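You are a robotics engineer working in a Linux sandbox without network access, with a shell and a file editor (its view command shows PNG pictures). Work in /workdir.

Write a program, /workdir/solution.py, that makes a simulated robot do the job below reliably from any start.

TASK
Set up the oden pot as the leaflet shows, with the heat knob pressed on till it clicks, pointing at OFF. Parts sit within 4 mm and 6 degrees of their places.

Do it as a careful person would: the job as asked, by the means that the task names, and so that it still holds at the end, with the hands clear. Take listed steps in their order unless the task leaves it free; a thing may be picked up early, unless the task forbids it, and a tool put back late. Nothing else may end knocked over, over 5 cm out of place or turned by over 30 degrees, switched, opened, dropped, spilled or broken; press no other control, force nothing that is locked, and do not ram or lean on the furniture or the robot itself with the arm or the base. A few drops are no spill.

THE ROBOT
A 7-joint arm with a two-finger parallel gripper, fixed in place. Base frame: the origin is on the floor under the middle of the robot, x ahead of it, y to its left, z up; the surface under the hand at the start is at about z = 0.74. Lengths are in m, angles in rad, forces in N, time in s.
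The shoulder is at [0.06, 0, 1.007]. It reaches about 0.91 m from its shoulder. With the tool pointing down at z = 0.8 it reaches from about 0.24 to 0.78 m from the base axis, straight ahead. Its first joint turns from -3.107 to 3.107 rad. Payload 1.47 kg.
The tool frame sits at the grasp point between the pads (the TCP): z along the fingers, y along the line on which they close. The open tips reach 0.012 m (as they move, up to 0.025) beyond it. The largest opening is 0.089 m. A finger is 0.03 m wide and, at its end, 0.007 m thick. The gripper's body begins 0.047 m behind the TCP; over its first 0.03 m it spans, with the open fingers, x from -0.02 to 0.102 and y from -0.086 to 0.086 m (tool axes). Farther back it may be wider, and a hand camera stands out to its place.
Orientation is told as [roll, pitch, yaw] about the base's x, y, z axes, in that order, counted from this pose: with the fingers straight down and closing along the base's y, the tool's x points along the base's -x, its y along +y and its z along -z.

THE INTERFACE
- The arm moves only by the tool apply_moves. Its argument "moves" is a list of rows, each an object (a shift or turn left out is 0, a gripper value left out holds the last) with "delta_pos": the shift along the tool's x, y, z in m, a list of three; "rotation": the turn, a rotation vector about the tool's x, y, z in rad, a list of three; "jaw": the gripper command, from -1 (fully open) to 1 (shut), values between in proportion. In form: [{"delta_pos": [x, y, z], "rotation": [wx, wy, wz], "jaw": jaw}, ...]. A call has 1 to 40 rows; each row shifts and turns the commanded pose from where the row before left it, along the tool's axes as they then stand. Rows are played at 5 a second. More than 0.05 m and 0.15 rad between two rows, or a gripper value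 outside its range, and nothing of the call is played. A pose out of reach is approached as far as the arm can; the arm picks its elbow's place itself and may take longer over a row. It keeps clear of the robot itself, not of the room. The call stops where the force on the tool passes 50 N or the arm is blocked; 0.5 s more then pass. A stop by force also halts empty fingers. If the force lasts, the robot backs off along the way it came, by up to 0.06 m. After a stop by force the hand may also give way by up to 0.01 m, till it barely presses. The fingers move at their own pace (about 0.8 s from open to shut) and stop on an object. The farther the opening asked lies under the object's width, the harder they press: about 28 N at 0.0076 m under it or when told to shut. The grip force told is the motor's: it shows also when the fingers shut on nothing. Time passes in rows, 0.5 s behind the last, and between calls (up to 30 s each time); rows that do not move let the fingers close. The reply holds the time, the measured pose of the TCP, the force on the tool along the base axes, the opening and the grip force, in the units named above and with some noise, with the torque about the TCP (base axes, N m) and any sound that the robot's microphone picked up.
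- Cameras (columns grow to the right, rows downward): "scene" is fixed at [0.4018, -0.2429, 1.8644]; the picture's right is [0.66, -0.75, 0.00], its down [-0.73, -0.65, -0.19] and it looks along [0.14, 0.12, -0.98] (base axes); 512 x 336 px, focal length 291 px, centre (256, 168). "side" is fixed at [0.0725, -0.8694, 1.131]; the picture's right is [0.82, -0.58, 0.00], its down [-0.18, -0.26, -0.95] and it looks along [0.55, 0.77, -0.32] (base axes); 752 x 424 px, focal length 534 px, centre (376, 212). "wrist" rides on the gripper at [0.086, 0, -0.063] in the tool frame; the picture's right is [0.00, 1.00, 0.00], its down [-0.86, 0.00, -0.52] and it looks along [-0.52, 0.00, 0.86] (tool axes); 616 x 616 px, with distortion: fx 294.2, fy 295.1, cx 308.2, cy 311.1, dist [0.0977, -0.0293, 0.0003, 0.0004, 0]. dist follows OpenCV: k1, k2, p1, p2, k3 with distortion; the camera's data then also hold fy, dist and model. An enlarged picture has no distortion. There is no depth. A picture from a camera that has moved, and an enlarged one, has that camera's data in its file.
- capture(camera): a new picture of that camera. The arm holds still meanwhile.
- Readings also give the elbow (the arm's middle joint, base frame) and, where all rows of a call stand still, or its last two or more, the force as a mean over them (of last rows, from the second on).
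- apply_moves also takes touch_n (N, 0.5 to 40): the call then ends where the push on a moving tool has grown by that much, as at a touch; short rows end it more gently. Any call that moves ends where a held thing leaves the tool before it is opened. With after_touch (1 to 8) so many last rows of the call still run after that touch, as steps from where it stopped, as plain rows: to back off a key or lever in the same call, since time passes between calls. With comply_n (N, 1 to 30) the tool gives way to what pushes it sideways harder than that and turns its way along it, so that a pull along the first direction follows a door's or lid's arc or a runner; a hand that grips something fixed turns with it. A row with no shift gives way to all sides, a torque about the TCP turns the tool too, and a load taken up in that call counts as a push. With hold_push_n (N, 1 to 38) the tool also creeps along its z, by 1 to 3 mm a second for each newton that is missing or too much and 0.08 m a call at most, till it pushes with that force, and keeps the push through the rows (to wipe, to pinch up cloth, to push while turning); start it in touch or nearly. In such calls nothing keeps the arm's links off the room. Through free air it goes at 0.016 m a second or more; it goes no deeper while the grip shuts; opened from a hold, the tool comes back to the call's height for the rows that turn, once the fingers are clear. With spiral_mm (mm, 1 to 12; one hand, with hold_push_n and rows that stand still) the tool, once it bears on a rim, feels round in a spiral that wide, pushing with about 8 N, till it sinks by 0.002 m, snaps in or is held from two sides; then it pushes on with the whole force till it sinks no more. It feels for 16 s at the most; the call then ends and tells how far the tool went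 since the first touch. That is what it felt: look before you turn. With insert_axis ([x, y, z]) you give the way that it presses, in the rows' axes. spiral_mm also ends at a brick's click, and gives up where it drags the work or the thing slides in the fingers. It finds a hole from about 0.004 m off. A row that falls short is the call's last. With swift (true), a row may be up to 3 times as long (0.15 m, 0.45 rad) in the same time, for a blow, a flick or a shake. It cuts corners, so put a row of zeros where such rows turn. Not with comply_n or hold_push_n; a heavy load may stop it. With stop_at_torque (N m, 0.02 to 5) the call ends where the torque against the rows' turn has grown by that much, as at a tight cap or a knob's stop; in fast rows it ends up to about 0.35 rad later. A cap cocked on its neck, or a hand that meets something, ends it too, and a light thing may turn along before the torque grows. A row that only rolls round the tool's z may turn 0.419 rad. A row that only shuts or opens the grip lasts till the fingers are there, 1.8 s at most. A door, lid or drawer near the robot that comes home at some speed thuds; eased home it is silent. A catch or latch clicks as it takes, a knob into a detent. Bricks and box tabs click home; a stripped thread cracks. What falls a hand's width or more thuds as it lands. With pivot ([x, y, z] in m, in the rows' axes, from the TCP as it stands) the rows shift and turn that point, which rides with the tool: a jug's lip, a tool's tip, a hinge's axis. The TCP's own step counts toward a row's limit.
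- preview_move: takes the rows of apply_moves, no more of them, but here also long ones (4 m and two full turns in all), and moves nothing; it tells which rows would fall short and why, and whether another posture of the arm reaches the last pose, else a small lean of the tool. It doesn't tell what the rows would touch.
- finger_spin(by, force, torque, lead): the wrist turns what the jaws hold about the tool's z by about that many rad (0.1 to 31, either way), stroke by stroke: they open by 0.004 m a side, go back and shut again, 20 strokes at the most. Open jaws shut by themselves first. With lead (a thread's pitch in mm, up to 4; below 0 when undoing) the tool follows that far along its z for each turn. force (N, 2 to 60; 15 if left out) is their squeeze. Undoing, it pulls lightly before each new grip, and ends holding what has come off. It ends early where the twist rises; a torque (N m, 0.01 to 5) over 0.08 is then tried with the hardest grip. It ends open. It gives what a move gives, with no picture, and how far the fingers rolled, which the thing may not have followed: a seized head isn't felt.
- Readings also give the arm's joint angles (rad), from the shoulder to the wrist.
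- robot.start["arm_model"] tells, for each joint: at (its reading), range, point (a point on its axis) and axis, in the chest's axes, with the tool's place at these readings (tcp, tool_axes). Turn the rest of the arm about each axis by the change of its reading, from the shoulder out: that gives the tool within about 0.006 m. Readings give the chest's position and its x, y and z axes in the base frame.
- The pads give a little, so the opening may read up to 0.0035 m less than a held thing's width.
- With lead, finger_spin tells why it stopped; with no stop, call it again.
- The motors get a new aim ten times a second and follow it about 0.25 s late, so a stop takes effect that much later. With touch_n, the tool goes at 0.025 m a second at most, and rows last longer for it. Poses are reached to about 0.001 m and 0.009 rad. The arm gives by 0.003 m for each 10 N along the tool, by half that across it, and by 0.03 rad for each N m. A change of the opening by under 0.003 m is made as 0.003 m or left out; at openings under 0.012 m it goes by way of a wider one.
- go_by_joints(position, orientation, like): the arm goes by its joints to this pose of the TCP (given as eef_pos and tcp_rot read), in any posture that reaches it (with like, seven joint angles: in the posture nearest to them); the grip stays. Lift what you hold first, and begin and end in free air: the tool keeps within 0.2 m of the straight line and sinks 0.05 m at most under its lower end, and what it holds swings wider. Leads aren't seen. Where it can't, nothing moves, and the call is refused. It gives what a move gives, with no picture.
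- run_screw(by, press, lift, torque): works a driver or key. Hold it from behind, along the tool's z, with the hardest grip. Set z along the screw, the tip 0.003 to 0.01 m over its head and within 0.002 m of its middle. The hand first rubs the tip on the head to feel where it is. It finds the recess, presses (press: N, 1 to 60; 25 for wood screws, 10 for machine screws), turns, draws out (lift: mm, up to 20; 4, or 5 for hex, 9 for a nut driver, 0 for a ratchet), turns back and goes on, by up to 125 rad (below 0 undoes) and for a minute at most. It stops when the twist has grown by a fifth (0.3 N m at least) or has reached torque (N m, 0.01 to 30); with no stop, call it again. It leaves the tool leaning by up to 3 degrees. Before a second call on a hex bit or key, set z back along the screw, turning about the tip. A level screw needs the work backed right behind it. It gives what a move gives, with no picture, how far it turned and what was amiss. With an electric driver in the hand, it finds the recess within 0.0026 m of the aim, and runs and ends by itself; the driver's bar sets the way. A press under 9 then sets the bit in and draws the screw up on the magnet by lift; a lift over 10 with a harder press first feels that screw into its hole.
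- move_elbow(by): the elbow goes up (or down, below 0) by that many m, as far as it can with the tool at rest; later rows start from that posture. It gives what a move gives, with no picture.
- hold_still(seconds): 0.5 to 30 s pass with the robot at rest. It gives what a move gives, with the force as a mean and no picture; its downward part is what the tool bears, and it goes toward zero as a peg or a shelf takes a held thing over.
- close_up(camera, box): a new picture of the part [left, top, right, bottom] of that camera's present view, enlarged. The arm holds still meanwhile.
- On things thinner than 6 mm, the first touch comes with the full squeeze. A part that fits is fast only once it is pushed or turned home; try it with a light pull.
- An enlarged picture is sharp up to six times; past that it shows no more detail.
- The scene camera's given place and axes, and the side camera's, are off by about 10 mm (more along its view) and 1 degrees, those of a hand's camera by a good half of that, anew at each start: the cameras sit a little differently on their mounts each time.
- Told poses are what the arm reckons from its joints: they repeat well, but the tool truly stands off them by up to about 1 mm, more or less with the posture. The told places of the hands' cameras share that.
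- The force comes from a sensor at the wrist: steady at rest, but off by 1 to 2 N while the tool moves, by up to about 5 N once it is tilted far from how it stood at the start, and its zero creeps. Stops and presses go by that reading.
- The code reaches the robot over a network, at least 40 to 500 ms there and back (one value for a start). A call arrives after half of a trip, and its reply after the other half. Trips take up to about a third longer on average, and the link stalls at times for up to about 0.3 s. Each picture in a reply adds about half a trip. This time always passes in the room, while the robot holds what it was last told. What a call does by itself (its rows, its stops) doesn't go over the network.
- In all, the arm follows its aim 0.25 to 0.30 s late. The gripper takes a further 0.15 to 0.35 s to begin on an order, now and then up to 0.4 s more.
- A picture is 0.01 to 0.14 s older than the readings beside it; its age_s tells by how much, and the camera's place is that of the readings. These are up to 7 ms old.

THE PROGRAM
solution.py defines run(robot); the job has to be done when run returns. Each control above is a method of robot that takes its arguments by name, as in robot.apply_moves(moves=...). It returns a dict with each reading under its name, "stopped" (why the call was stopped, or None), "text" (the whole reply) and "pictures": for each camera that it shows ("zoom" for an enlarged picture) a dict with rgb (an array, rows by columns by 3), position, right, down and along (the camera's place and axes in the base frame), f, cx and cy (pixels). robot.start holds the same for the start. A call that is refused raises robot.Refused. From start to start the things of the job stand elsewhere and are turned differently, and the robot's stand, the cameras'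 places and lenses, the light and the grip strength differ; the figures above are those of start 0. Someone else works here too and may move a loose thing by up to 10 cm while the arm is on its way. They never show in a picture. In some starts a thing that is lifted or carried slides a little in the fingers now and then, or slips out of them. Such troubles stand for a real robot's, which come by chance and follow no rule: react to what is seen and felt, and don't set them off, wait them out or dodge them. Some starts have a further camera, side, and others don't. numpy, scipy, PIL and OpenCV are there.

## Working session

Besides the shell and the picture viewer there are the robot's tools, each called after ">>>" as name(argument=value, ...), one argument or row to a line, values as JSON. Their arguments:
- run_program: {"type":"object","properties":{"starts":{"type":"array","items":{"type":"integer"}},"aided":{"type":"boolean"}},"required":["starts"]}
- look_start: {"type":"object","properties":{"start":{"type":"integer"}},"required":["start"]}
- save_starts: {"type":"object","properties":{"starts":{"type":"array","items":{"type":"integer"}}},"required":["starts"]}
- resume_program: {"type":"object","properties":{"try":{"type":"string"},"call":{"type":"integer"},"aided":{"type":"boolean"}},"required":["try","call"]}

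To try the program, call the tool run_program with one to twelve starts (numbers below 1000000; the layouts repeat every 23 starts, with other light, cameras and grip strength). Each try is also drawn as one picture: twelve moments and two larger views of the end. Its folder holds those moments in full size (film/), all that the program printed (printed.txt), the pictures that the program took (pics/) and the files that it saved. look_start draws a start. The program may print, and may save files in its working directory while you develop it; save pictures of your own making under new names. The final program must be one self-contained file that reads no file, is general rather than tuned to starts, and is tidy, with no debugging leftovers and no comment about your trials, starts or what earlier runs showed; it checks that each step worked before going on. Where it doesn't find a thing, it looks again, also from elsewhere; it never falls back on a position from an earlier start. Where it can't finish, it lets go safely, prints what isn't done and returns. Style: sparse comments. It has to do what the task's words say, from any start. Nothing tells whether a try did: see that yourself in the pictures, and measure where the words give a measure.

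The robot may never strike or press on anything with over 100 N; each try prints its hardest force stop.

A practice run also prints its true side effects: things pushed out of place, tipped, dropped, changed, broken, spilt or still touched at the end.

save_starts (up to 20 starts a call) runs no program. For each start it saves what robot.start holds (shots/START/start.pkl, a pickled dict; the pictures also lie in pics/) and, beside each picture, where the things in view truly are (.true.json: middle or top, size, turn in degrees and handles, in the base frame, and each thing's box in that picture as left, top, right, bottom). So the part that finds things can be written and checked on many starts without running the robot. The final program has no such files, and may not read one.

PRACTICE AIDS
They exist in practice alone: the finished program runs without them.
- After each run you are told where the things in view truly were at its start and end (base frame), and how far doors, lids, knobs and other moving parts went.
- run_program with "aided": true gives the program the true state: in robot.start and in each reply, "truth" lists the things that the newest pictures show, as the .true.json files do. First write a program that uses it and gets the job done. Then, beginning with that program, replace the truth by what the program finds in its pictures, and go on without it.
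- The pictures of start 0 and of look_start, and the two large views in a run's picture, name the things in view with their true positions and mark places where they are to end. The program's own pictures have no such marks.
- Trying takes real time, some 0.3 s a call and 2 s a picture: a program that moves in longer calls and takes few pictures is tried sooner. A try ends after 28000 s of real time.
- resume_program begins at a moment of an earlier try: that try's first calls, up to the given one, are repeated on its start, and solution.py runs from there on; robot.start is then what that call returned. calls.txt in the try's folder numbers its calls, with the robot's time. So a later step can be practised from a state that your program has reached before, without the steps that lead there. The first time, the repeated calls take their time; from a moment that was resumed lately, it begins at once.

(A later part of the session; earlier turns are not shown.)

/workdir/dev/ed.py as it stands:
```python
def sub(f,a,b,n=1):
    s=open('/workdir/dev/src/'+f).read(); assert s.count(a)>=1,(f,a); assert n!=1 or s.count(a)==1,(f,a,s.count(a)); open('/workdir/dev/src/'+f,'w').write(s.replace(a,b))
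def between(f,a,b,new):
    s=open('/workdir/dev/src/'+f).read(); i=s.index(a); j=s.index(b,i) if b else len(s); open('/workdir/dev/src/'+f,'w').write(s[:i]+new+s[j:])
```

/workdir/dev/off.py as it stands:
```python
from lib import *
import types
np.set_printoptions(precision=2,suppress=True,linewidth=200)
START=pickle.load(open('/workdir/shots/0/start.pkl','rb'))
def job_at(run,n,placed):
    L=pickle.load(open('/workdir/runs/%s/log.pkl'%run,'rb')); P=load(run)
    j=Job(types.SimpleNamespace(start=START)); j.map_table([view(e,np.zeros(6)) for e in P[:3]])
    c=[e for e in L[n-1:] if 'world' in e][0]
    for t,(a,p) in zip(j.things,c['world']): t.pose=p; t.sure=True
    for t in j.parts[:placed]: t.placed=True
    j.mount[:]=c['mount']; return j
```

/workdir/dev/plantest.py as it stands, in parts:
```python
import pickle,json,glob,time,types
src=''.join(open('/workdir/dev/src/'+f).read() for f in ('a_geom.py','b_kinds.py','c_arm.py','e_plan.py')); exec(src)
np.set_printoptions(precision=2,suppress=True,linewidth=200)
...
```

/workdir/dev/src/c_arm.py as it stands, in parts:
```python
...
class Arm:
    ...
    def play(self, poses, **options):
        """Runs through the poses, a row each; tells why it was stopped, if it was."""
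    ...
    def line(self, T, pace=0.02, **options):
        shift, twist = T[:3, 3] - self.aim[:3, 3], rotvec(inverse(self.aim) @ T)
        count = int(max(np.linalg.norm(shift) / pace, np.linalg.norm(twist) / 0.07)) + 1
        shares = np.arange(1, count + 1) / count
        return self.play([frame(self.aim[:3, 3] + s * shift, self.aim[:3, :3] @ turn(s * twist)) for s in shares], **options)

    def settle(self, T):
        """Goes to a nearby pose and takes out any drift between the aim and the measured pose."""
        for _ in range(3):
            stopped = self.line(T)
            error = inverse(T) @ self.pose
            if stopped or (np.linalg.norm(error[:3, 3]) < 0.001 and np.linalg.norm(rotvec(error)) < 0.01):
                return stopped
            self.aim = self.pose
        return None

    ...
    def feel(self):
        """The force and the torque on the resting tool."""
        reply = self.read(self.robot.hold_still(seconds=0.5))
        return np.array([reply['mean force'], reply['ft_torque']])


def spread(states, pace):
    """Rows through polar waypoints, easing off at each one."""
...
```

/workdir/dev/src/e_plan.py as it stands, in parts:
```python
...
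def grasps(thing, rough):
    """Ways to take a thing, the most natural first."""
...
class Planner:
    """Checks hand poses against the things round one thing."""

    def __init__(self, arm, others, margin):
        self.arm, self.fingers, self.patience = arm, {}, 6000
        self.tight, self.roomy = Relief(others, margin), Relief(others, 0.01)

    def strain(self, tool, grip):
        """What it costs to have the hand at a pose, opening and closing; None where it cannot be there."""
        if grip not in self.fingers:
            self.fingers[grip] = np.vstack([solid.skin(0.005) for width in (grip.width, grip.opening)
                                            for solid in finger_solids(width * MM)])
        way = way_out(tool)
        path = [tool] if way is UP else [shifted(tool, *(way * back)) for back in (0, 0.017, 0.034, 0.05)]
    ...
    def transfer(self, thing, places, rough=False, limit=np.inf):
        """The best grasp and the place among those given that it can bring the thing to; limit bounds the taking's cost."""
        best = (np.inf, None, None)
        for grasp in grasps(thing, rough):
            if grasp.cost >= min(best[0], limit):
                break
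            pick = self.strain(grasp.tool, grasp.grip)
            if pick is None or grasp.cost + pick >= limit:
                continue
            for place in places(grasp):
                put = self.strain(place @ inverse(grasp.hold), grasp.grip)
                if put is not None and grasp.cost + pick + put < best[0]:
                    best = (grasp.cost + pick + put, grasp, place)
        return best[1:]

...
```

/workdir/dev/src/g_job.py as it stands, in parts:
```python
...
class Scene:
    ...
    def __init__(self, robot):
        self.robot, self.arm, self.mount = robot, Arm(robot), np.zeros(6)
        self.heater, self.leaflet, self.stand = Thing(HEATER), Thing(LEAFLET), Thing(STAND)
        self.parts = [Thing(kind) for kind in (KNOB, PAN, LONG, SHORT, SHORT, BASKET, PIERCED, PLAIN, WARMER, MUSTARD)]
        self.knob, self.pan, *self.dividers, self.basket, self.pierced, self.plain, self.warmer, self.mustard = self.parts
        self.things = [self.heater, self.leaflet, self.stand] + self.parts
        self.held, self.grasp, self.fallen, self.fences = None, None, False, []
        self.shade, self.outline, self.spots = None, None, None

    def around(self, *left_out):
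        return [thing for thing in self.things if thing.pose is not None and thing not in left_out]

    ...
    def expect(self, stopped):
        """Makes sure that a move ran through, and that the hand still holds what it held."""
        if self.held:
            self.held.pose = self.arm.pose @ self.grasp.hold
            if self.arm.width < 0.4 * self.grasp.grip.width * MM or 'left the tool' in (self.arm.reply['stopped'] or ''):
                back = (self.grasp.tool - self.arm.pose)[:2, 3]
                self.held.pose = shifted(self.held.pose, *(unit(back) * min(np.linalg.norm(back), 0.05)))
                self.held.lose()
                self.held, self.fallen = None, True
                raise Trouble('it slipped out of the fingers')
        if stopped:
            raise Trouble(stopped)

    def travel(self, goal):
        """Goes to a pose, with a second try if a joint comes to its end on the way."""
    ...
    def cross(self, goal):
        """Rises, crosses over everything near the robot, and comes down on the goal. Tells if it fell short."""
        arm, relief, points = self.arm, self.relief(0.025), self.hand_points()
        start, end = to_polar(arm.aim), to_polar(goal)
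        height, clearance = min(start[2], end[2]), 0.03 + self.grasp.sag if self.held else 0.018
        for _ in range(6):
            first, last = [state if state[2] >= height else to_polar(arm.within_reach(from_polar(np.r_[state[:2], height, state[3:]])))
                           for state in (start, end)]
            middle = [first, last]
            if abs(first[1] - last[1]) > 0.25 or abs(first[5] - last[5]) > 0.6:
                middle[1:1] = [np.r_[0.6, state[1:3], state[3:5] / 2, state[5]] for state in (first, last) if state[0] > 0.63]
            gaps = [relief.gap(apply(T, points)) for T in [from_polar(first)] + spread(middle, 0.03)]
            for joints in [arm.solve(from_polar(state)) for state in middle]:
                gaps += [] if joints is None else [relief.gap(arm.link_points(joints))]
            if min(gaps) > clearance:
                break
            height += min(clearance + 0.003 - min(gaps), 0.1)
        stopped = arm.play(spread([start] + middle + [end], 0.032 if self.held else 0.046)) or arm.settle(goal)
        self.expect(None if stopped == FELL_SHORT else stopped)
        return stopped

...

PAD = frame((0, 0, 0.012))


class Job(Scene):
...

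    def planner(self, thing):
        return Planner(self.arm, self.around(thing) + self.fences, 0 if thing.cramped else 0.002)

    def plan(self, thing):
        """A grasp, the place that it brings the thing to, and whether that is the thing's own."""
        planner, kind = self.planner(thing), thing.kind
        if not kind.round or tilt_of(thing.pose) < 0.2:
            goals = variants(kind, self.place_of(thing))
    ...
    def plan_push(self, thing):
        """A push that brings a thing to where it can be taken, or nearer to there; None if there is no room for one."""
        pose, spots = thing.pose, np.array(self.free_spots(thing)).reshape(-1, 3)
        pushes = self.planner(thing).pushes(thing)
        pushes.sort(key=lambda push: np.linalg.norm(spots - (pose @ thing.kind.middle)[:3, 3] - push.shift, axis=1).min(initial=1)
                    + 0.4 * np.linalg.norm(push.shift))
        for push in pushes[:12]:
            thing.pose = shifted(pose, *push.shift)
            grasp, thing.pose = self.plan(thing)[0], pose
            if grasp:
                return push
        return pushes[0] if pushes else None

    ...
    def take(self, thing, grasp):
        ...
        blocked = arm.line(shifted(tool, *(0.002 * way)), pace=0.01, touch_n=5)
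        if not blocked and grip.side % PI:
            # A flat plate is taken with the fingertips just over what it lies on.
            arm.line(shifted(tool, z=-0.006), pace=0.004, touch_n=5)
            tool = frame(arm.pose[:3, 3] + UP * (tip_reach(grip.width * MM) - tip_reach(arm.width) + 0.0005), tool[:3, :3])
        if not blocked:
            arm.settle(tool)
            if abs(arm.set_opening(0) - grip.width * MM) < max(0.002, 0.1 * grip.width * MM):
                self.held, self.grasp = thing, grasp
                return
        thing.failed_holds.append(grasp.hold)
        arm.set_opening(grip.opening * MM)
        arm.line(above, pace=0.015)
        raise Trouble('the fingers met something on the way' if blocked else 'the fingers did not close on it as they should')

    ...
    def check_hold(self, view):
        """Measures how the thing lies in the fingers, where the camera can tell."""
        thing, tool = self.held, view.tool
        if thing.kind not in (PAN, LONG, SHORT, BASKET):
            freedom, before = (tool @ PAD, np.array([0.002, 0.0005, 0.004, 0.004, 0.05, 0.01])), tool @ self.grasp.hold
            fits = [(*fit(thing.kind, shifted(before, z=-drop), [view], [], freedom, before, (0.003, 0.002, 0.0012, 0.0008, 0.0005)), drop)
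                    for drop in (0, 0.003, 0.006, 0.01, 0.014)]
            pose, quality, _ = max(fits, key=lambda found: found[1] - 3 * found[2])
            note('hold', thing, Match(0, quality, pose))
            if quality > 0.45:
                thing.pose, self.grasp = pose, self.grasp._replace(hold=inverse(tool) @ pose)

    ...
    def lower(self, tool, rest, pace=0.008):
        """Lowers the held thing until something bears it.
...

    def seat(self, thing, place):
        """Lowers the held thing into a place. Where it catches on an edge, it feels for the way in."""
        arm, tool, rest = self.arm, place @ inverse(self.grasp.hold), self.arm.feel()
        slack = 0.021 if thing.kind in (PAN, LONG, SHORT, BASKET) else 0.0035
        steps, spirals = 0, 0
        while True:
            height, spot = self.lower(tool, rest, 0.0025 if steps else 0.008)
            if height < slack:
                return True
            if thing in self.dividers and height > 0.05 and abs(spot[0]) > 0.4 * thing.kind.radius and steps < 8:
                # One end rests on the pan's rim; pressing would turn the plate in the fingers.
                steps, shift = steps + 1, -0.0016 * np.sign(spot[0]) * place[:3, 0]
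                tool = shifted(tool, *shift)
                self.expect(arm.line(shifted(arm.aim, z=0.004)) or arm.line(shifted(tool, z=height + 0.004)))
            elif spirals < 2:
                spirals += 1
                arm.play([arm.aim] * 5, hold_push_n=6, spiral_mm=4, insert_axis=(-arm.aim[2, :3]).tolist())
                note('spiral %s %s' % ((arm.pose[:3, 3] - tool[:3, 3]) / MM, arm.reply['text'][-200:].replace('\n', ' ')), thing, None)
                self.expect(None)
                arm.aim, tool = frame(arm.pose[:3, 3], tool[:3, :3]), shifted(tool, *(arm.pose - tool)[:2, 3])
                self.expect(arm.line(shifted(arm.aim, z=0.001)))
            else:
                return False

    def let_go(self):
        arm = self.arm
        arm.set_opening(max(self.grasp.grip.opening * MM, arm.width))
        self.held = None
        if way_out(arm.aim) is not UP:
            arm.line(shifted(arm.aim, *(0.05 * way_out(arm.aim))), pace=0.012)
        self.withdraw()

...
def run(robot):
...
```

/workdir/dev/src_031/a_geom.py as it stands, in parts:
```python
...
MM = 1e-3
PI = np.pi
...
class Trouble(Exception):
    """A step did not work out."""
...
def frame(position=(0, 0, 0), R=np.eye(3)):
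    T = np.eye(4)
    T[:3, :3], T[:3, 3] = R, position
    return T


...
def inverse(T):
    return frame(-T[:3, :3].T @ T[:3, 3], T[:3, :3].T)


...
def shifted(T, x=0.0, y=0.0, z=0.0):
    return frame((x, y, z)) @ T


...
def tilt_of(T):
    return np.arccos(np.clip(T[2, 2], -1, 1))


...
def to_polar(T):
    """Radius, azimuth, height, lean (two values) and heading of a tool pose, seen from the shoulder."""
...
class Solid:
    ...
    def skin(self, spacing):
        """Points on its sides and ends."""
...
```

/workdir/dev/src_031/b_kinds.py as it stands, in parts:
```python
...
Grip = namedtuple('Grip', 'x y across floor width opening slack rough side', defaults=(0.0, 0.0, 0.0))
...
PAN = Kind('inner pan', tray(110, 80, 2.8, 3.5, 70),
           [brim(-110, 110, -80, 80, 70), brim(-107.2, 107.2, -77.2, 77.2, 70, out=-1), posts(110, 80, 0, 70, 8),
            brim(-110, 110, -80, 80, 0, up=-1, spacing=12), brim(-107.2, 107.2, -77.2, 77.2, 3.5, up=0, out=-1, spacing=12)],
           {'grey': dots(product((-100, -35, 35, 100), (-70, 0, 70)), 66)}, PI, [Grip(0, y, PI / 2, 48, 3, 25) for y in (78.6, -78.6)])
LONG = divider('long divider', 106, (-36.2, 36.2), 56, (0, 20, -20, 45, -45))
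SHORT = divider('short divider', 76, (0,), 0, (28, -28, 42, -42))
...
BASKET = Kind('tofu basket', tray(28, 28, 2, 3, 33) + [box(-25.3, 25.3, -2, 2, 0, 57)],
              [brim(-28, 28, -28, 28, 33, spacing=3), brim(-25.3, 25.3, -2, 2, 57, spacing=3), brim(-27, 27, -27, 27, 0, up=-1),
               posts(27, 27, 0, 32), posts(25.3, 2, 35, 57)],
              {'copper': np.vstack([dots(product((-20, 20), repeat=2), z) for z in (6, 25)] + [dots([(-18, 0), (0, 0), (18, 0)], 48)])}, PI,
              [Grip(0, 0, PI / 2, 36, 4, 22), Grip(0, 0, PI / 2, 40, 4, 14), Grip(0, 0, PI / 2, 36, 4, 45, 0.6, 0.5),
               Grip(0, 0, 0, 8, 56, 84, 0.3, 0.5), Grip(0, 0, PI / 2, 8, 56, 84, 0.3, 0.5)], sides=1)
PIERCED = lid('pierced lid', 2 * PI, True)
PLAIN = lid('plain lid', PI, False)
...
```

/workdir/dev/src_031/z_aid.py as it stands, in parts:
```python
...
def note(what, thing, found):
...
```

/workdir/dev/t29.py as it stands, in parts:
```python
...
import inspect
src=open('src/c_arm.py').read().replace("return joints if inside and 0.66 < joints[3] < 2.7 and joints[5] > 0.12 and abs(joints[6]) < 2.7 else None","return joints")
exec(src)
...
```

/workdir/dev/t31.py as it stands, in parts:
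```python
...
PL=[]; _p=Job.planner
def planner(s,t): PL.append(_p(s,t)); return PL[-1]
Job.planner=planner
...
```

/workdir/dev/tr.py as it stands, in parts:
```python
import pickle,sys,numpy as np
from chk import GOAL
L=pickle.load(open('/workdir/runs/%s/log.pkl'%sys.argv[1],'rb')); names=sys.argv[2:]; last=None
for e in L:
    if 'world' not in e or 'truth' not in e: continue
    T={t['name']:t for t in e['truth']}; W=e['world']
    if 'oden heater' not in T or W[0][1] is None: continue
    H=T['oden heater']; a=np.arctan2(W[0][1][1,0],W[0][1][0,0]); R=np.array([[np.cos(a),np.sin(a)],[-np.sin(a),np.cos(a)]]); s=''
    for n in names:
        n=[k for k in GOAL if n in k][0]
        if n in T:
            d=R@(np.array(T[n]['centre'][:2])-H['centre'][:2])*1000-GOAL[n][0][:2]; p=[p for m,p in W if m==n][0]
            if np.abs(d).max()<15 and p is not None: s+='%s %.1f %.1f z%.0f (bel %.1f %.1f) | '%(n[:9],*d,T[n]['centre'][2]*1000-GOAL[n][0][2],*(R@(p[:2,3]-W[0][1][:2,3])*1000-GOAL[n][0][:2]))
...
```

View /workdir/pics/a.png

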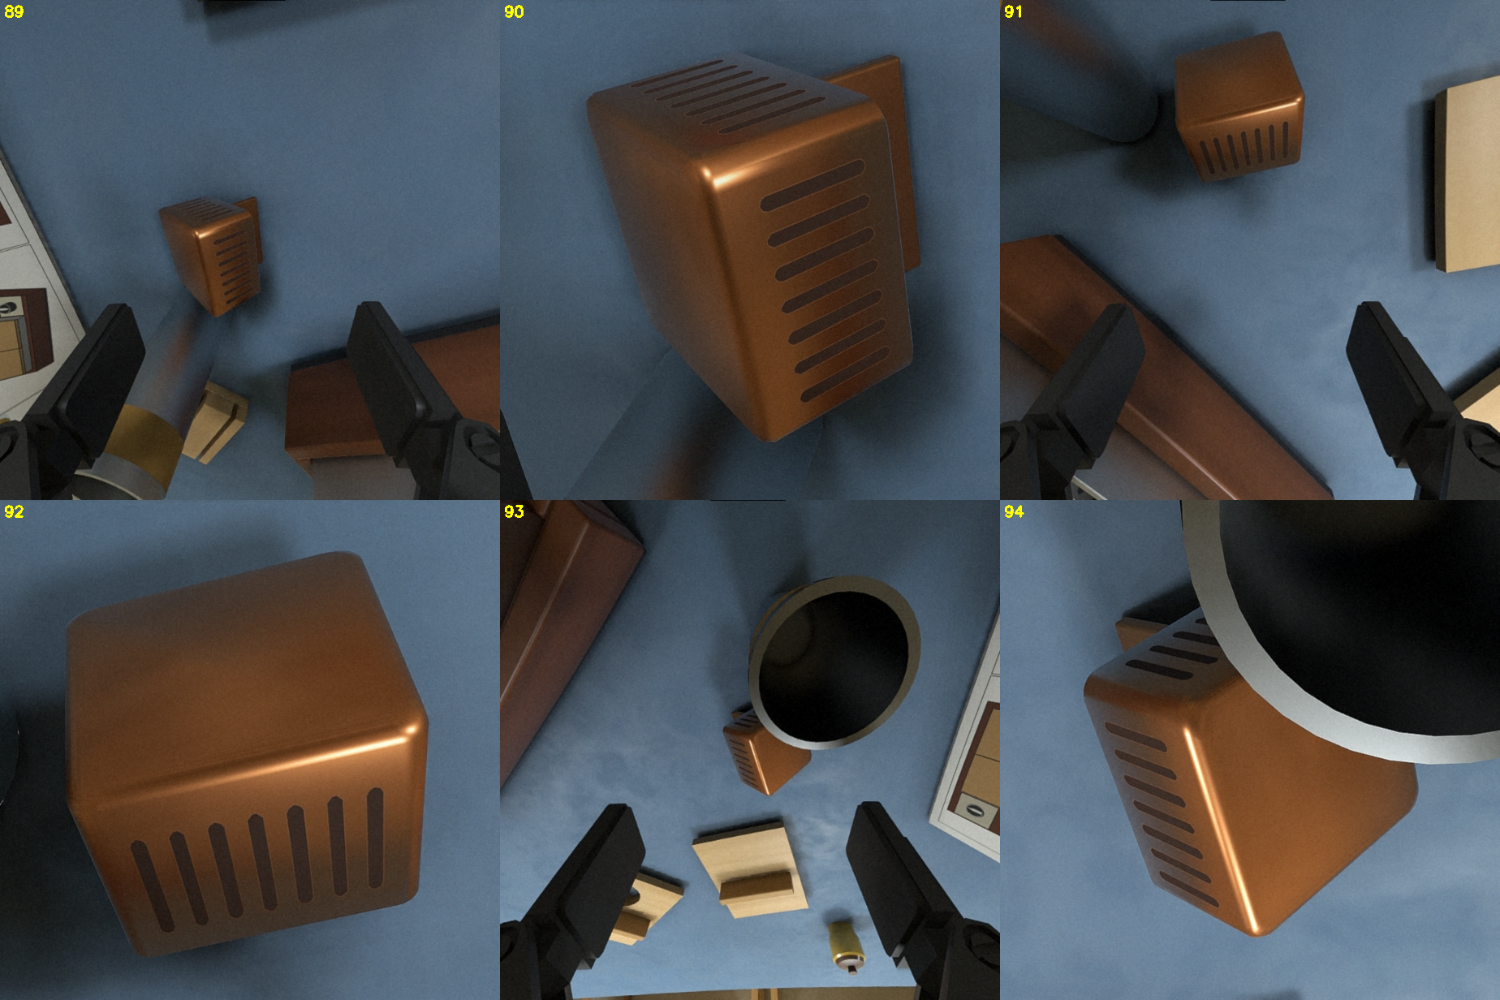

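```bash
cd /workdir/dev; python tr.py 032_start253 pan long | cut -c1-200; python tr.py 032_start252 pan pierced plain | cut -c1-200;  python tr.py 032_start251 pan | cut -c1-200; grep -E 'pan: (error|check|true|lowered|refit)' /workdir/runs/032_start253/dev.txt | cut -c1-150 | head -20
```

```text
101 inner pan -2.9 -2.3 z67 (bel -0.7 -0.4) |  H [0.483, -0.029] [ 0.5 -1.7]
110 inner pan -2.0 -1.0 z0 (bel 0.9 0.3) |  H [0.483, -0.029] [ 0.1 -1.9]
116 inner pan -2.0 -1.0 z0 (bel -1.1 0.1) |  H [0.483, -0.029] [ 1.2 -2.3]
135 inner pan -2.0 -1.0 z0 (bel -1.1 0.1) | long divi -4.0 -1.2 z88 (bel -0.8 -0.1) |  H [0.483, -0.029] [ 1.2 -2.3]
143 inner pan -2.0 -1.1 z0 (bel -0.4 -0.7) | long divi -3.0 -1.2 z0 (bel 0.2 -1.0) |  H [0.483, -0.029] [ 0.1 -1.6]
149 inner pan -2.0 -1.1 z0 (bel -1.3 0.1) | long divi -3.0 -1.1 z0 (bel -2.3 -0.1) |  H [0.483, -0.029] [ 1.  -1.8]
177 inner pan -2.0 -1.1 z0 (bel -1.4 -0.5) | long divi -2.0 -1.1 z0 (bel -2.3 -0.1) |  H [0.483, -0.029] [ 0.2 -0.9]
183 inner pan -2.0 -1.0 z0 (bel -1.5 -0.1) | long divi -2.0 -1.0 z0 (bel -2.3 -0.1) |  H [0.483, -0.029] [ 1.2 -1.8]
212 inner pan -2.0 -1.1 z0 (bel -0.6 0.3) | long divi -1.9 -2.1 z0 (bel -2.3 -0.1) |  H [0.483, -0.029] [ 1.1 -1.6]
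218 inner pan -2.0 -1.0 z0 (bel -1.4 -0.3) | long divi -2.0 -2.0 z0 (bel -2.3 -0.1) |  H [0.483, -0.029] [ 1.1 -2. ]
240 inner pan -2.0 -1.1 z0 (bel -1.3 -0.7) | long divi -1.9 -2.1 z0 (bel -2.3 -0.1) |  H [0.483, -0.029] [ 0.4 -1.4]
246 inner pan -2.0 -1.0 z0 (bel -1.6 -0.3) | long divi -2.0 -2.0 z0 (bel -2.3 -0.1) |  H [0.483, -0.029] [ 1.1 -1.7]
262 inner pan -2.0 -1.0 z0 (bel -1.5 -0.3) | long divi -2.0 -2.0 z0 (bel -2.3 -0.1) |  H [0.483, -0.029] [ 1.  -1.7]
283 inner pan -2.0 -1.1 z0 (bel -0.9 -1.2) | long divi -2.0 -2.1 z0 (bel -2.3 -0.1) |  H [0.483, -0.029] [-0.1 -0.9]
289 inner pan -2.0 -1.0 z0 (bel -1.4 -0.4) | long divi -2.0 -2.0 z0 (bel -2.3 -0.1) |  H [0.483, -0.029] [ 1.3 -1.7]
312 inner pan -2.0 -1.1 z0 (bel -1.4 -0.4) | long divi -1.9 -2.1 z0 (bel -2.3 -0.1) |  H [0.483, -0.029] [ 0.1 -1.2]
318 inner pan -2.0 -1.0 z0 (bel -1.4 -0.4) | long divi -2.0 -2.0 z0 (bel -2.3 -0.1) |  H [0.483, -0.029] [ 1. -2.]
339 inner pan -2.0 -1.1 z0 (bel -1.4 -0.4) | long divi -2.0 -2.1 z0 (bel -2.3 -0.1) |  H [0.483, -0.029] [ 0.1 -2.2]
345 inner pan -2.0 -1.0 z0 (bel -1.4 -0.4) | long divi -2.0 -2.0 z0 (bel -2.3 -0.1) |  H [0.483, -0.029] [ 1.1 -1.6]
109 inner pan -0.0 -1.2 z66 (bel -0.6 -0.5) |  H [0.517, -0.071] [1.  0.3]
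119 inner pan 0.9 -0.2 z0 (bel 0.5 -0.2) |  H [0.517, -0.071] [0.5 0.3]
125 inner pan 0.9 -0.1 z0 (bel 0.0 0.7) |  H [0.517, -0.071] [1.1 0.6]
158 inner pan 0.9 -0.1 z0 (bel 1.5 0.9) |  H [0.517, -0.071] [ 0.9 -0.8]
164 inner pan 0.9 -0.1 z0 (bel 0.4 0.5) |  H [0.517, -0.071] [1.1 0.3]
193 inner pan 0.9 -0.1 z0 (bel 1.0 0.7) |  H [0.517, -0.071] [0.5 0.1]
198 inner pan 0.9 -0.1 z0 (bel 0.6 0.1) |  H [0.517, -0.071] [0.9 0.3]
226 inner pan 0.9 -0.1 z0 (bel 1.4 0.4) |  H [0.517, -0.071] [ 0.6 -0.5]
232 inner pan 0.9 -0.1 z0 (bel 0.6 0.2) |  H [0.517, -0.071] [1.1 0.2]
330 inner pan 0.9 -0.3 z0 (bel 0.8 -1.2) |  H [0.517, -0.071] [ 0.  -0.3]
336 inner pan 0.9 -0.1 z0 (bel 0.2 0.2) |  H [0.517, -0.071] [1.1 0.6]
349 inner pan 0.9 -0.1 z0 (bel 0.2 0.2) | pierced l 1.9 -0.8 z28 (bel 1.0 -0.3) |  H [0.517, -0.071] [1.1 0.6]
358 inner pan 0.9 -0.1 z0 (bel 0.3 0.4) | pierced l 2.9 -0.7 z0 (bel 0.7 0.2) |  H [0.517, -0.071] [1.1 0.6]
365 inner pan 0.9 -0.1 z0 (bel 0.1 0.1) | pierced l 2.9 -0.6 z0 (bel 1.7 0.1) |  H [0.517, -0.071] [0.9 0.4]
379 inner pan 0.9 -0.1 z0 (bel 0.1 0.1) | pierced l 2.9 -0.6 z0 (bel 1.7 0.1) | plain lid -0.0 -1.4 z52 (bel -0.4 -0.5) |  H [0.517, -0.071] [0.9 0.4]
393 inner pan 1.9 -1.0 z0 (bel 0.1 0.1) | pierced l 1.1 -2.8 z0 (bel 2.5 0.6) | plain lid 2.2 -3.2 z0 (bel 2.9 -2.1) |  H [0.517, -0.071] [ 1.1 -0.3]
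400 inner pan 1.9 -1.0 z0 (bel 0.1 0.1) | pierced l 1.1 -2.9 z0 (bel 0.6 -1.8) | plain lid 2.2 -3.2 z0 (bel 1.2 -2.2) |  H [0.517, -0.071] [1.2 0.5]
410 inner pan 1.9 -1.0 z0 (bel 0.1 0.1) | pierced l 1.1 -2.9 z0 (bel 0.6 -1.8) | plain lid -0.1 -0.4 z0 (bel -0.0 0.2) |  H [0.517, -0.071] [1.2 0.5]
416 inner pan 1.9 -1.0 z0 (bel 0.1 0.1) | pierced l 1.1 -2.9 z0 (bel 0.5 -1.8) | plain lid -0.1 -0.4 z0 (bel -0.4 -0.2) |  H [0.517, -0.071] [0.9 0.3]
438 inner pan 1.9 -1.0 z0 (bel 0.1 0.1) | pierced l 1.1 -2.9 z0 (bel 1.5 -2.2) | plain lid -0.1 -0.4 z0 (bel -0.4 -0.2) |  H [0.517, -0.071] [ 0.2 -0.7]
444 inner pan 1.9 -1.0 z0 (bel 0.1 0.1) | pierced l 1.1 -2.9 z0 (bel 0.5 -1.7) | plain lid -0.1 -0.4 z0 (bel -0.2 -0.2) |  H [0.517, -0.071] [1.2 0.2]
491 inner pan 2.0 -1.1 z0 (bel 0.1 0.1) | pierced l 1.2 -3.2 z0 (bel -0.0 -3.2) | plain lid -0.1 -0.3 z0 (bel -0.2 -0.2) |  H [0.517, -0.071] [0.2 0.2]
494 inner pan 1.9 -1.0 z0 (bel 0.1 0.1) | pierced l 1.1 -2.9 z0 (bel 0.0 -1.8) | plain lid -0.1 -0.4 z0 (bel -0.4 -0.2) |  H [0.517, -0.071] [1.1 0.8]
233 inner pan -1.1 -0.2 z66 (bel -0.4 -0.5) |  H [0.512, -0.111] [-0.1  0. ]
242 inner pan -1.1 -0.0 z0 (bel -0.8 0.2) |  H [0.512, -0.111] [-0.5 -0. ]
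248 inner pan -1.1 -0.2 z0 (bel -0.6 -0.3) |  H [0.512, -0.111] [-0.1  0.2]
274 inner pan -1.1 -0.1 z0 (bel -0.7 -0.2) |  H [0.512, -0.111] [-0.4  0.6]
281 inner pan -1.1 -0.2 z0 (bel -0.8 -0.2) |  H [0.512, -0.111] [ 0.1 -0. ]
308 inner pan -1.1 -0.1 z0 (bel -0.8 -0.5) |  H [0.512, -0.111] [-0.   0.5]
314 inner pan -1.1 -0.2 z0 (bel -0.8 -0.3) |  H [0.512, -0.111] [-0.4 -0. ]
341 inner pan -1.1 -0.2 z0 (bel -0.7 -0.7) |  H [0.512, -0.111] [-0.1  0.5]
347 inner pan -1.1 -0.1 z0 (bel -0.8 -0.4) |  H [0.512, -0.111] [-0.2  0.2]
393 inner pan -1.1 -0.2 z0 (bel -0.8 -0.7) |  H [0.512, -0.111] [-0.7  0.5]
398 inner pan -1.1 -0.2 z0 (bel -0.9 -0.5) |  H [0.512, -0.111] [-0.3 -0.1]
421 inner pan -1.1 -0.2 z0 (bel -0.8 0.3) |  H [0.512, -0.111] [-0.3 -0.1]
427 inner pan -1.1 -0.1 z0 (bel -1.0 -0.1) |  H [0.512, -0.111] [ 0.1 -0.2]
445 inner pan -1.1 -0.2 z0 (bel -1.1 -0.3) |  H [0.512, -0.111] [-0.1 -0.4]
548 inner pan -1.1 -0.3 z0 (bel -1.1 -0.3) |  H [0.512, -0.111] [0.4 0.4]
551 inner pan -1.1 -0.2 z0 (bel -1.1 -0.3) |  H [0.512, -0.111] [-0.   0.2]
87/26 inner pan: error [-336.09  -83.29  -24.  ] 21.2
105/28 inner pan: lowered h -0.2 spot [0. 0. 0.]
112/31 inner pan: check free 0.89 s0.00 q0.89 moved [ 1.1 -2.4 -0.6] err [ 0.2 -1.3  0. ] y-0.6 t0/0
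112/31 inner pan: error [-1.09  0.1  -0.  ] -0.3
135/37 inner pan: refit s0.00 q0.88 moved [0.8 0.6 0. ] err [-0.1  0.1  0. ] y-0.4 t0/0
144/39 inner pan: refit s0.00 q0.90 moved [-0.8 -0.9 -0. ] err [-0. -1.  0.] y-0.5 t0/0
169/46 inner pan: refit s0.00 q0.91 moved [ 0.6 -0.1  0. ] err [-0.4 -0.3  0. ] y-0.5 t0/0
178/48 inner pan: refit s0.00 q0.89 moved [-0.4 -0.1  0. ] err [ 0.3 -1.1  0. ] y0.4 t0/0
203/55 inner pan: refit s0.00 q0.91 moved [-0.3  0.9 -0. ] err [-0.1 -0.   0. ] y0.4 t0/0
213/57 inner pan: refit s0.00 q0.91 moved [ 0.5 -0.8 -0. ] err [ 0.4 -1.2  0. ] y-0.6 t0/0
232/62 inner pan: refit s0.00 q0.88 moved [ 0.3  0.1 -0. ] err [ 0.1 -0.6  0. ] y-0.5 t0/0
241/64 inner pan: refit s0.00 q0.92 moved [-0.4 -0.3  0. ] err [ 0.3 -1.2  0. ] y-0.6 t0/0
257/68 inner pan: refit s0.00 q0.92 moved [ 0.1  0.1 -0. ] err [ 0.4 -1.1  0. ] y-0.6 t0/0
275/73 inner pan: refit s0.00 q0.84 moved [ 0.9  0.5 -0. ] err [0.1 0.2 0. ] y-0.4 t0/0
284/75 inner pan: refit s0.00 q0.92 moved [-0.9 -0.4 -0. ] err [ 0.7 -1.  -0. ] y-0.5 t0/0
```

```bash
cd /workdir/dev; python - <<'E'
from ed import *
between('g_job.py','    def seat(','    def let_go(','''    def seat(self, thing, place):
        """Lowers the held thing into a place. Where it catches on an edge, it feels for the way in."""
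        arm, kind, tool, rest = self.arm, thing.kind, place @ inverse(self.grasp.hold), self.arm.feel()
        slack = 0.021 if kind in HUNG else 0.0035
        rim = {LONG: 0.058, SHORT: 0.058, PIERCED: 0.007, PLAIN: 0.007}.get(kind, np.inf)
        steps, spirals = 0, 0
        while True:
            height, spot = self.lower(tool, rest, 0.0025 if steps else 0.008)
            side = np.sign(spot[0]) * (abs(spot[0]) > 0.45 * kind.skin[:, 0].max())
            if height < slack:
                return True
            if height > rim and side and 0 <= side * steps < 10:
                # One end rests on something; pressing would turn the thing in the fingers.
                steps, tool = steps + side, shifted(tool, *(-0.0012 * side * place[:3, 0]))
                self.expect(arm.line(shifted(arm.aim, z=0.004)) or arm.line(shifted(tool, z=height + 0.004)))
            elif spirals < 3:
                spirals += 1
                wedged = thing in self.dividers and height < rim
                arm.play([arm.aim] * 5, hold_push_n=14 if wedged else 6, spiral_mm=4, insert_axis=(-arm.aim[2, :3]).tolist())
                note('spiral %s %s' % ((arm.pose[:3, 3] - tool[:3, 3]) / MM, (arm.reply['stopped'] or '')[17:50]), thing, None)
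                self.expect(None)
                arm.aim, tool = frame(arm.pose[:3, 3], tool[:3, :3]), shifted(tool, *(arm.pose - tool)[:2, 3])
                self.expect(arm.line(shifted(arm.aim, z=0.001)))
            else:
                return False

''')
sub('g_job.py',"PAD = frame((0, 0, 0.012))\n","PAD = frame((0, 0, 0.012))\nHUNG = (PAN, LONG, SHORT, BASKET)  # the camera cannot tell how far these have slid in the fingers\n")
sub('g_job.py',"if thing.kind not in (PAN, LONG, SHORT, BASKET):","if thing.kind not in HUNG:")
sub('g_job.py',"""                raise Trouble('it slipped out of the fingers')
""","""                raise Trouble('it slipped out of the fingers')
            if abs(self.arm.width - self.span) > 0.003:
                self.grasp, self.span = self.grasp._replace(sag=self.held.kind.height), self.arm.width
                raise Trouble('it has shifted in the fingers')
""")
sub('g_job.py',"self.held, self.grasp, self.fallen, self.fences = None, None, False, []","self.held, self.grasp, self.span, self.fallen, self.fences = None, None, 0.0, False, []")
sub('g_job.py',"self.held, self.grasp = thing, grasp\n","self.held, self.grasp, self.span = thing, grasp, arm.width\n")
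sub('g_job.py',"""        stopped = arm.play(spread([start] + middle + [end], 0.032 if self.held else 0.046)) or arm.settle(goal)
""","""        pace = 0.032 if self.held else 0.046
        stopped = arm.play(spread([start] + middle, pace))
        if not stopped:
            self.expect(None)
            stopped = arm.play(spread([last, end], pace), touch_n=10) or arm.settle(goal)
""")
sub('c_arm.py',"""            stopped = self.line(T)
            error""","""            stopped = self.line(T, touch_n=10)
            error""")
sub('b_kinds.py',"""               Grip(0, 0, 0, 8, 56, 84, 0.3, 0.5), Grip(0, 0, PI / 2, 8, 56, 84, 0.3, 0.5)], sides=1)""",
"""               *[Grip(0, 0, across, floor, 56, 84, 0.3, 0.5, side) for across in (0, PI / 2) for floor, side in ((8, 0), (32, PI))]],
              sides=2)""")
E
sh build.sh; cat > t35.py <<'E'
from off import *
j=job_at('032_start249',340,5)
b=j.basket; print(b.pose, np.degrees(tilt_of(b.pose)))
for k in range(4):
    t0=time.time(); g,p,final=j.plan(b); print('%.1fs'%(time.time()-t0), final)
    if g is None: break
    print(np.array(g.grip,float),g.cost,to_polar(g.tool),to_polar(p@inverse(g.hold)),p[:3,3],np.degrees(tilt_of(p)))
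    b.pose=p
    if final: break
E
python t35.py
```

```text
[[ 0.17 -0.73 -0.66  0.68]
 [-0.99 -0.13 -0.11 -0.  ]
 [-0.    0.67 -0.74  0.78]
 [ 0.    0.    0.    1.  ]] 137.89587647235908
41.7s False
[ 0.    0.    0.   32.   56.   84.    0.3   0.5   3.14] 2.336276868923747 [ 0.61 -0.02  0.79  0.33 -0.28  0.37] [ 0.5  -0.17  0.78  0.46 -0.1  -1.79] [ 0.56 -0.09  0.77] 90.0
4.3s False
[ 0.   0.   0.   8.  56.  84.   0.3  0.5  0. ] 2.135627115273489 [ 0.51 -0.11  0.78 -0.45  0.13  1.29] [ 0.51 -0.14  0.77  1.06 -0.28  1.32] [ 0.57 -0.06  0.74] 0.0
0.1s True
[ 0.    0.    1.57 40.    4.   14.    0.    0.    0.  ] 0.0006083762914340432 [ 0.51 -0.12  0.8   0.    0.   -0.27] [0.32 0.31 0.83 0.   0.   0.39] [0.37 0.1  0.77] 2.3737364141224494e-05
```

```bash
cd /workdir/dev; cat > t36.py <<'E'
from off import *
import cProfile,pstats
j=job_at('032_start249',340,5)
b=j.basket
_t=Planner.transfer; D=[0]
def tr(s,*a,**k):
    D[0]+=1; t0=time.time(); r=_t(s,*a,**k); D[0]-=1
    if not D[0]: print('transfer',k,'%.1fs'%(time.time()-t0),s.patience,r[0] is not None)
    return r
Planner.transfer=tr
cProfile.run('j.plan(b)','/tmp/p'); pstats.Stats('/tmp/p').sort_stats('cumtime').print_stats(14)
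E
python t36.py | cut -c1-150
```

```text
transfer {} 0.0s 6000 False
transfer {'rough': True} 0.6s 5981 False
transfer {'rough': True} 55.9s 3033 True
Tue Dec 29 16:40:57 2026    /tmp/p

         40994206 function calls (40994044 primitive calls) in 56.927 seconds

   Ordered by: cumulative time
   List reduced from 200 to 14 due to restriction <14>

   ncalls  tottime  percall  cumtime  percall filename:lineno(function)
        1    0.000    0.000   56.927   56.927 {built-in method builtins.exec}
        1    0.001    0.001   56.927   56.927 <string>:1(<module>)
        1    0.001    0.001   56.926   56.926 g_job.py:504(plan)
     81/3    0.001    0.000   56.481   18.827 /workdir/dev/t36.py:6(tr)
     81/3    0.204    0.003   56.481   18.827 e_plan.py:113(transfer)
       19    0.010    0.001   55.690    2.931 g_job.py:484(places)
       80    0.002    0.000   55.119    0.689 g_job.py:477(easy)
       81    3.869    0.048   42.206    0.521 e_plan.py:48(grasps)
   384648    5.664    0.000   15.949    0.000 e_plan.py:39(grasp_in)
    50461    0.254    0.000   13.870    0.000 e_plan.py:95(strain)
  2056947    1.221    0.000   12.765    0.000 a_geom.py:29(turn)
   123762    1.978    0.000   11.741    0.000 a_geom.py:84(to_polar)
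  2092298   10.812    0.000   10.812    0.000 {Rodrigues}
     5646    0.856    0.000    9.224    0.002 c_arm.py:43(solve)
```

```bash
cd /workdir/dev; python - <<'E'
from ed import *
sub('e_plan.py','''    """Checks hand poses against the things round one thing."""

    def __init__(self, arm, others, margin):
        self.arm, self.fingers, self.patience = arm, {}, 6000
''','''    """Checks hand poses against the things round one thing; patience bounds the work spent on that."""

    def __init__(self, arm, others, margin, patience):
        self.arm, self.fingers, self.patience = arm, {}, patience
''')
sub('e_plan.py','''        best = (np.inf, None, None)
        for grasp in grasps(thing, rough):
            if grasp.cost >= min(best[0], limit):
                break
''','''        best, self.patience = (np.inf, None, None), self.patience - (30 if rough else 1)
        for grasp in grasps(thing, rough) if self.patience > 0 else []:
            if grasp.cost >= min(best[0], limit) or self.patience <= 0:
                break
''')
sub('g_job.py','''    def planner(self, thing):
        return Planner(self.arm, self.around(thing) + self.fences, 0 if thing.cramped else 0.002)

    def plan(self, thing):
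        """A grasp, the place that it brings the thing to, and whether that is the thing's own."""
        planner, kind = self.planner(thing), thing.kind
''','''    def planner(self, thing, patience=10000):
        return Planner(self.arm, self.around(thing) + self.fences, 0 if thing.cramped else 0.002, patience)

    def plan(self, thing, patience=10000):
        """A grasp, the place that it brings the thing to, and whether that is the thing's own."""
        planner, kind = self.planner(thing, patience), thing.kind
''')
sub('g_job.py',"grasp, thing.pose = self.plan(thing)[0], pose","grasp, thing.pose = self.plan(thing, 2500)[0], pose")
E
sh build.sh; python t35.py; sed -i 's/def planner(s,t): PL.append(_p(s,t))/def planner(s,t,*a): PL.append(_p(s,t,*a))/; s/6000-/10000-/g' t30.py t31.py
```

```text
[[ 0.17 -0.73 -0.66  0.68]
 [-0.99 -0.13 -0.11 -0.  ]
 [-0.    0.67 -0.74  0.78]
 [ 0.    0.    0.    1.  ]] 137.89587647235908
40.7s False
[ 0.    0.    0.   32.   56.   84.    0.3   0.5   3.14] 2.336276868923747 [ 0.61 -0.02  0.79  0.33 -0.28  0.37] [ 0.5  -0.17  0.78  0.46 -0.1  -1.79] [ 0.56 -0.09  0.77] 90.0
3.8s False
[ 0.   0.   0.   8.  56.  84.   0.3  0.5  0. ] 2.135627115273489 [ 0.51 -0.11  0.78 -0.45  0.13  1.29] [ 0.51 -0.14  0.77  1.06 -0.28  1.32] [ 0.57 -0.06  0.74] 0.0
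0.1s True
[ 0.    0.    1.57 40.    4.   14.    0.    0.    0.  ] 0.0006083762914340432 [ 0.51 -0.12  0.8   0.    0.   -0.27] [0.32 0.31 0.83 0.   0.   0.39] [0.37 0.1  0.77] 2.3737364141224494e-05
```

>>> run_program(
  starts=[246,249,252,254,257,260],
  aided=true,
)

```text
start 246: the program ran to its end; ended at 994 s after 567 calls; force stops 0; side effects: none; picture: runs/033_start246/film.png
truly, at the start (base frame, m): oden heater middle [0.487, -0.079, 0.781], turned 20.0 degrees; inner pan middle [0.465, 0.318, 0.775], turned -175.0 degrees; long divider middle [0.766, 0.186, 0.778], turned -83.0 degrees; short divider middle [0.695, 0.177, 0.778], turned -83.0 degrees; short divider middle [0.731, 0.181, 0.778], turned -83.0 degrees; tofu basket middle [0.452, -0.464, 0.768], turned 55.0 degrees; pierced lid middle [0.412, -0.33, 0.758], turned -91.0 degrees; plain lid middle [0.652, -0.347, 0.758], turned 88.0 degrees; sake warmer middle [0.715, -0.226, 0.802], turned 167.0 degrees; mustard pot middle [0.802, -0.349, 0.767], turned 56.0 degrees; heat knob middle [0.556, -0.446, 0.75], turned -148.0 degrees; divider stand middle [0.729, 0.181, 0.752], turned -83.0 degrees
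truly, at the end (base frame, m): oden heater middle [0.487, -0.079, 0.781], turned 20.0 degrees; inner pan middle [0.457, -0.09, 0.799], turned -160.0 degrees; long divider middle [0.457, -0.09, 0.796], turned -160.0 degrees; short divider middle [0.424, -0.103, 0.796], turned 110.0 degrees; short divider middle [0.492, -0.078, 0.796], turned 110.0 degrees; tofu basket middle [0.54, -0.103, 0.796], turned -160.0 degrees; pierced lid middle [0.406, -0.11, 0.847], turned 20.0 degrees; plain lid middle [0.511, -0.071, 0.847], turned -161.0 degrees; sake warmer middle [0.378, -0.08, 0.83], turned -173.0 degrees; mustard pot middle [0.586, 0.001, 0.837], turned 126.0 degrees; heat knob middle [0.615, -0.081, 0.821], turned 20.0 degrees
real 875 cpu 108 calls 567 MB 383; 98/29 inner pan: TROUBLE it has been moved; 415/98 mustard pot: TROUBLE it slipped out of the fingers; 522/126 mustard pot: TROUBLE it slipped out of the fingers

start 249: the program ran to its end; ended at 751 s after 434 calls; force stops 0; side effects: none; picture: runs/033_start249/film.png
truly, at the start (base frame, m): oden heater middle [0.422, 0.094, 0.781], turned -140.0 degrees; inner pan middle [0.416, 0.428, 0.775], turned -126.0 degrees; long divider middle [0.742, 0.23, 0.778], turned -111.0 degrees; short divider middle [0.675, 0.256, 0.778], turned -111.0 degrees; short divider middle [0.709, 0.243, 0.778], turned -111.0 degrees; tofu basket middle [0.678, -0.044, 0.768], turned 157.0 degrees; pierced lid middle [0.439, -0.264, 0.758], turned -42.0 degrees; plain lid middle [0.636, -0.213, 0.758], turned 10.0 degrees; sake warmer middle [0.683, 0.068, 0.802], turned -161.0 degrees; mustard pot middle [0.758, -0.37, 0.767], turned -97.0 degrees; heat knob middle [0.625, -0.369,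 0.75], turned 20.0 degrees; divider stand middle [0.707, 0.244, 0.752], turned -111.0 degrees
truly, at the end (base frame, m): oden heater middle [0.422, 0.094, 0.781], turned -140.0 degrees; inner pan middle [0.447, 0.114, 0.799], turned -141.0 degrees; long divider middle [0.447, 0.114, 0.796], turned -141.0 degrees; short divider middle [0.475, 0.136, 0.796], turned 130.0 degrees; short divider middle [0.419, 0.091, 0.796], turned 129.0 degrees; tofu basket middle [0.366, 0.098, 0.796], turned -141.0 degrees; pierced lid middle [0.49, 0.15, 0.847], turned -140.0 degrees; plain lid middle [0.404, 0.078, 0.847], turned 39.0 degrees; sake warmer middle [0.528, 0.129, 0.83], turned -155.0 degrees; mustard pot middle [0.357, -0.015, 0.837], turned 153.0 degrees; heat knob middle [0.302, 0.053, 0.821], turned -140.0 degrees
real 681 cpu 69 calls 434 MB 384

start 252: the program ran to its end; ended at 711 s after 455 calls; force stops 0; side effects: none; picture: runs/033_start252/film.png
truly, at the start (base frame, m): oden heater middle [0.517, -0.071, 0.781], turned 84.0 degrees; inner pan middle [0.404, 0.228, 0.775], turned -6.0 degrees; long divider middle [0.678, 0.221, 0.778], turned -88.0 degrees; short divider middle [0.606, 0.218, 0.778], turned -88.0 degrees; short divider middle [0.642, 0.219, 0.778], turned -88.0 degrees; tofu basket middle [0.601, -0.506, 0.768], turned 57.0 degrees; pierced lid middle [0.524, -0.342, 0.758], turned 9.0 degrees; plain lid middle [0.735, -0.31, 0.758], turned 84.0 degrees; sake warmer middle [0.718, -0.057, 0.802], turned 148.0 degrees; mustard pot middle [0.745, -0.501, 0.767], turned -86.0 degrees; heat knob middle [0.471, -0.471, 0.75], turned 154.0 degrees
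truly, at the end (base frame, m): oden heater middle [0.516, -0.07, 0.781], turned 85.0 degrees; inner pan middle [0.513, -0.101, 0.799], turned -95.0 degrees; long divider middle [0.513, -0.1, 0.796], turned 85.0 degrees; short divider middle [0.509, -0.136, 0.796], turned 175.0 degrees; short divider middle [0.516, -0.064, 0.796], turned 175.0 degrees; tofu basket middle [0.56, -0.031, 0.796], turned -96.0 degrees; pierced lid middle [0.509, -0.156, 0.847], turned 85.0 degrees; plain lid middle [0.52, -0.045, 0.847], turned 85.0 degrees; sake warmer middle [0.468, -0.169, 0.83], turned 132.0 degrees; mustard pot middle [0.486, 0.053, 0.837], turned 46.0 degrees; heat knob middle [0.572, 0.044, 0.821], turned 84.0 degrees
real 682 cpu 79 calls 455 MB 385; 387/95 mustard pot: TROUBLE it slipped out of the fingers

start 254: the program ran to its end; ended at 674 s after 456 calls; force stops 0; side effects: none; picture: runs/033_start254/film.png
truly, at the start (base frame, m): oden heater middle [0.477, -0.058, 0.781], turned -171.0 degrees; inner pan middle [0.448, 0.254, 0.775], turned 148.0 degrees; long divider middle [0.704, 0.202, 0.778], turned -95.0 degrees; short divider middle [0.632, 0.209, 0.778], turned -95.0 degrees; short divider middle [0.668, 0.206, 0.778], turned -95.0 degrees; tofu basket middle [0.405, -0.477, 0.768], turned -35.0 degrees; pierced lid middle [0.393, -0.317, 0.758], turned 11.0 degrees; plain lid middle [0.667, -0.342, 0.758], turned -21.0 degrees; sake warmer middle [0.695, -0.109, 0.802], turned 95.0 degrees; mustard pot middle [0.693, -0.572, 0.767], turned 155.0 degrees; heat knob middle [0.614, -0.555, 0.75], turned 86.0 degrees; divider stand middle [0.666, 0.206, 0.752], turned -95.0 degrees
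truly, at the end (base frame, m): oden heater middle [0.477, -0.058, 0.781], turned -171.0 degrees; inner pan middle [0.508, -0.053, 0.799], turned -171.0 degrees; long divider middle [0.508, -0.053, 0.796], turned -171.0 degrees; short divider middle [0.544, -0.047, 0.796], turned 99.0 degrees; short divider middle [0.473, -0.059, 0.796], turned 99.0 degrees; tofu basket middle [0.43, -0.026, 0.796], turned 9.0 degrees; pierced lid middle [0.564, -0.045, 0.847], turned -171.0 degrees; plain lid middle [0.453, -0.061, 0.847], turned 9.0 degrees; sake warmer middle [0.585, -0.083, 0.83], turned 88.0 degrees; mustard pot middle [0.366, -0.117, 0.837], turned -139.0 degrees; heat knob middle [0.353, -0.032, 0.821], turned -172.0 degrees
real 650 cpu 71 calls 456 MB 381

start 257: the program ran to its end; ended at 639 s after 435 calls; force stops 0; side effects: none; picture: runs/033_start257/film.png
truly, at the start (base frame, m): oden heater middle [0.533, 0.009, 0.781], turned -92.0 degrees; inner pan middle [0.399, 0.315, 0.775], turned 106.0 degrees; long divider middle [0.716, 0.3, 0.778], turned -100.0 degrees; short divider middle [0.645, 0.312, 0.778], turned -100.0 degrees; short divider middle [0.68, 0.306, 0.778], turned -100.0 degrees; tofu basket middle [0.826, -0.387, 0.768], turned -174.0 degrees; pierced lid middle [0.351, -0.267, 0.758], turned 34.0 degrees; plain lid middle [0.738, -0.231, 0.758], turned -5.0 degrees; sake warmer middle [0.755, -0.018, 0.802], turned -65.0 degrees; mustard pot middle [0.476, -0.467, 0.767], turned -76.0 degrees; heat knob middle [0.448, -0.548, 0.75], turned -50.0 degrees
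truly, at the end (base frame, m): oden heater middle [0.533, 0.009, 0.781], turned -92.0 degrees; inner pan middle [0.534, 0.04, 0.799], turned 88.0 degrees; long divider middle [0.534, 0.04, 0.796], turned -92.0 degrees; short divider middle [0.535, 0.076, 0.796], turned 178.0 degrees; short divider middle [0.533, 0.005, 0.796], turned 178.0 degrees; tofu basket middle [0.492, -0.031, 0.796], turned 88.0 degrees; pierced lid middle [0.537, 0.095, 0.847], turned -92.0 degrees; plain lid middle [0.532, -0.016, 0.847], turned 88.0 degrees; sake warmer middle [0.577, 0.11, 0.83], turned -52.0 degrees; mustard pot middle [0.572, -0.112, 0.837], turned -94.0 degrees; heat knob middle [0.484, -0.109, 0.821], turned -92.0 degrees
real 627 cpu 68 calls 435 MB 386

start 260: the program ran to its end; ended at 668 s after 416 calls; force stops 0; side effects: none; picture: runs/033_start260/film.png
truly, at the start (base frame, m): oden heater middle [0.505, 0.008, 0.781], turned 80.0 degrees; inner pan middle [0.425, 0.366, 0.775], turned 83.0 degrees; long divider middle [0.72, 0.315, 0.778], turned -56.0 degrees; short divider middle [0.66, 0.275, 0.778], turned -56.0 degrees; short divider middle [0.69, 0.295, 0.778], turned -56.0 degrees; tofu basket middle [0.351, -0.225, 0.768], turned 88.0 degrees; pierced lid middle [0.506, -0.282, 0.758], turned 3.0 degrees; plain lid middle [0.662, -0.301, 0.758], turned -10.0 degrees; sake warmer middle [0.693, -0.091, 0.802], turned -144.0 degrees; mustard pot middle [0.78, -0.489, 0.767], turned 35.0 degrees; heat knob middle [0.511, -0.518, 0.75], turned 175.0 degrees
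truly, at the end (base frame, m): oden heater middle [0.505, 0.008, 0.781], turned 80.0 degrees; inner pan middle [0.501, -0.022, 0.799], turned 80.0 degrees; long divider middle [0.501, -0.022, 0.796], turned 81.0 degrees; short divider middle [0.495, -0.058, 0.796], turned -10.0 degrees; short divider middle [0.507, 0.013, 0.796], turned -10.0 degrees; tofu basket middle [0.552, 0.043, 0.796], turned -100.0 degrees; pierced lid middle [0.492, -0.077, 0.847], turned 80.0 degrees; plain lid middle [0.51, 0.033, 0.847], turned 80.0 degrees; sake warmer middle [0.45, -0.086, 0.83], turned -156.0 degrees; mustard pot middle [0.486, 0.134, 0.837], turned 158.0 degrees; heat knob middle [0.57, 0.117, 0.821], turned 80.0 degrees; leaflet middle [0.859, -0.025, 0.873], turned -88.0 degrees
real 642 cpu 74 calls 416 MB 387; 260/72 pierced lid: TROUBLE it has been moved
```

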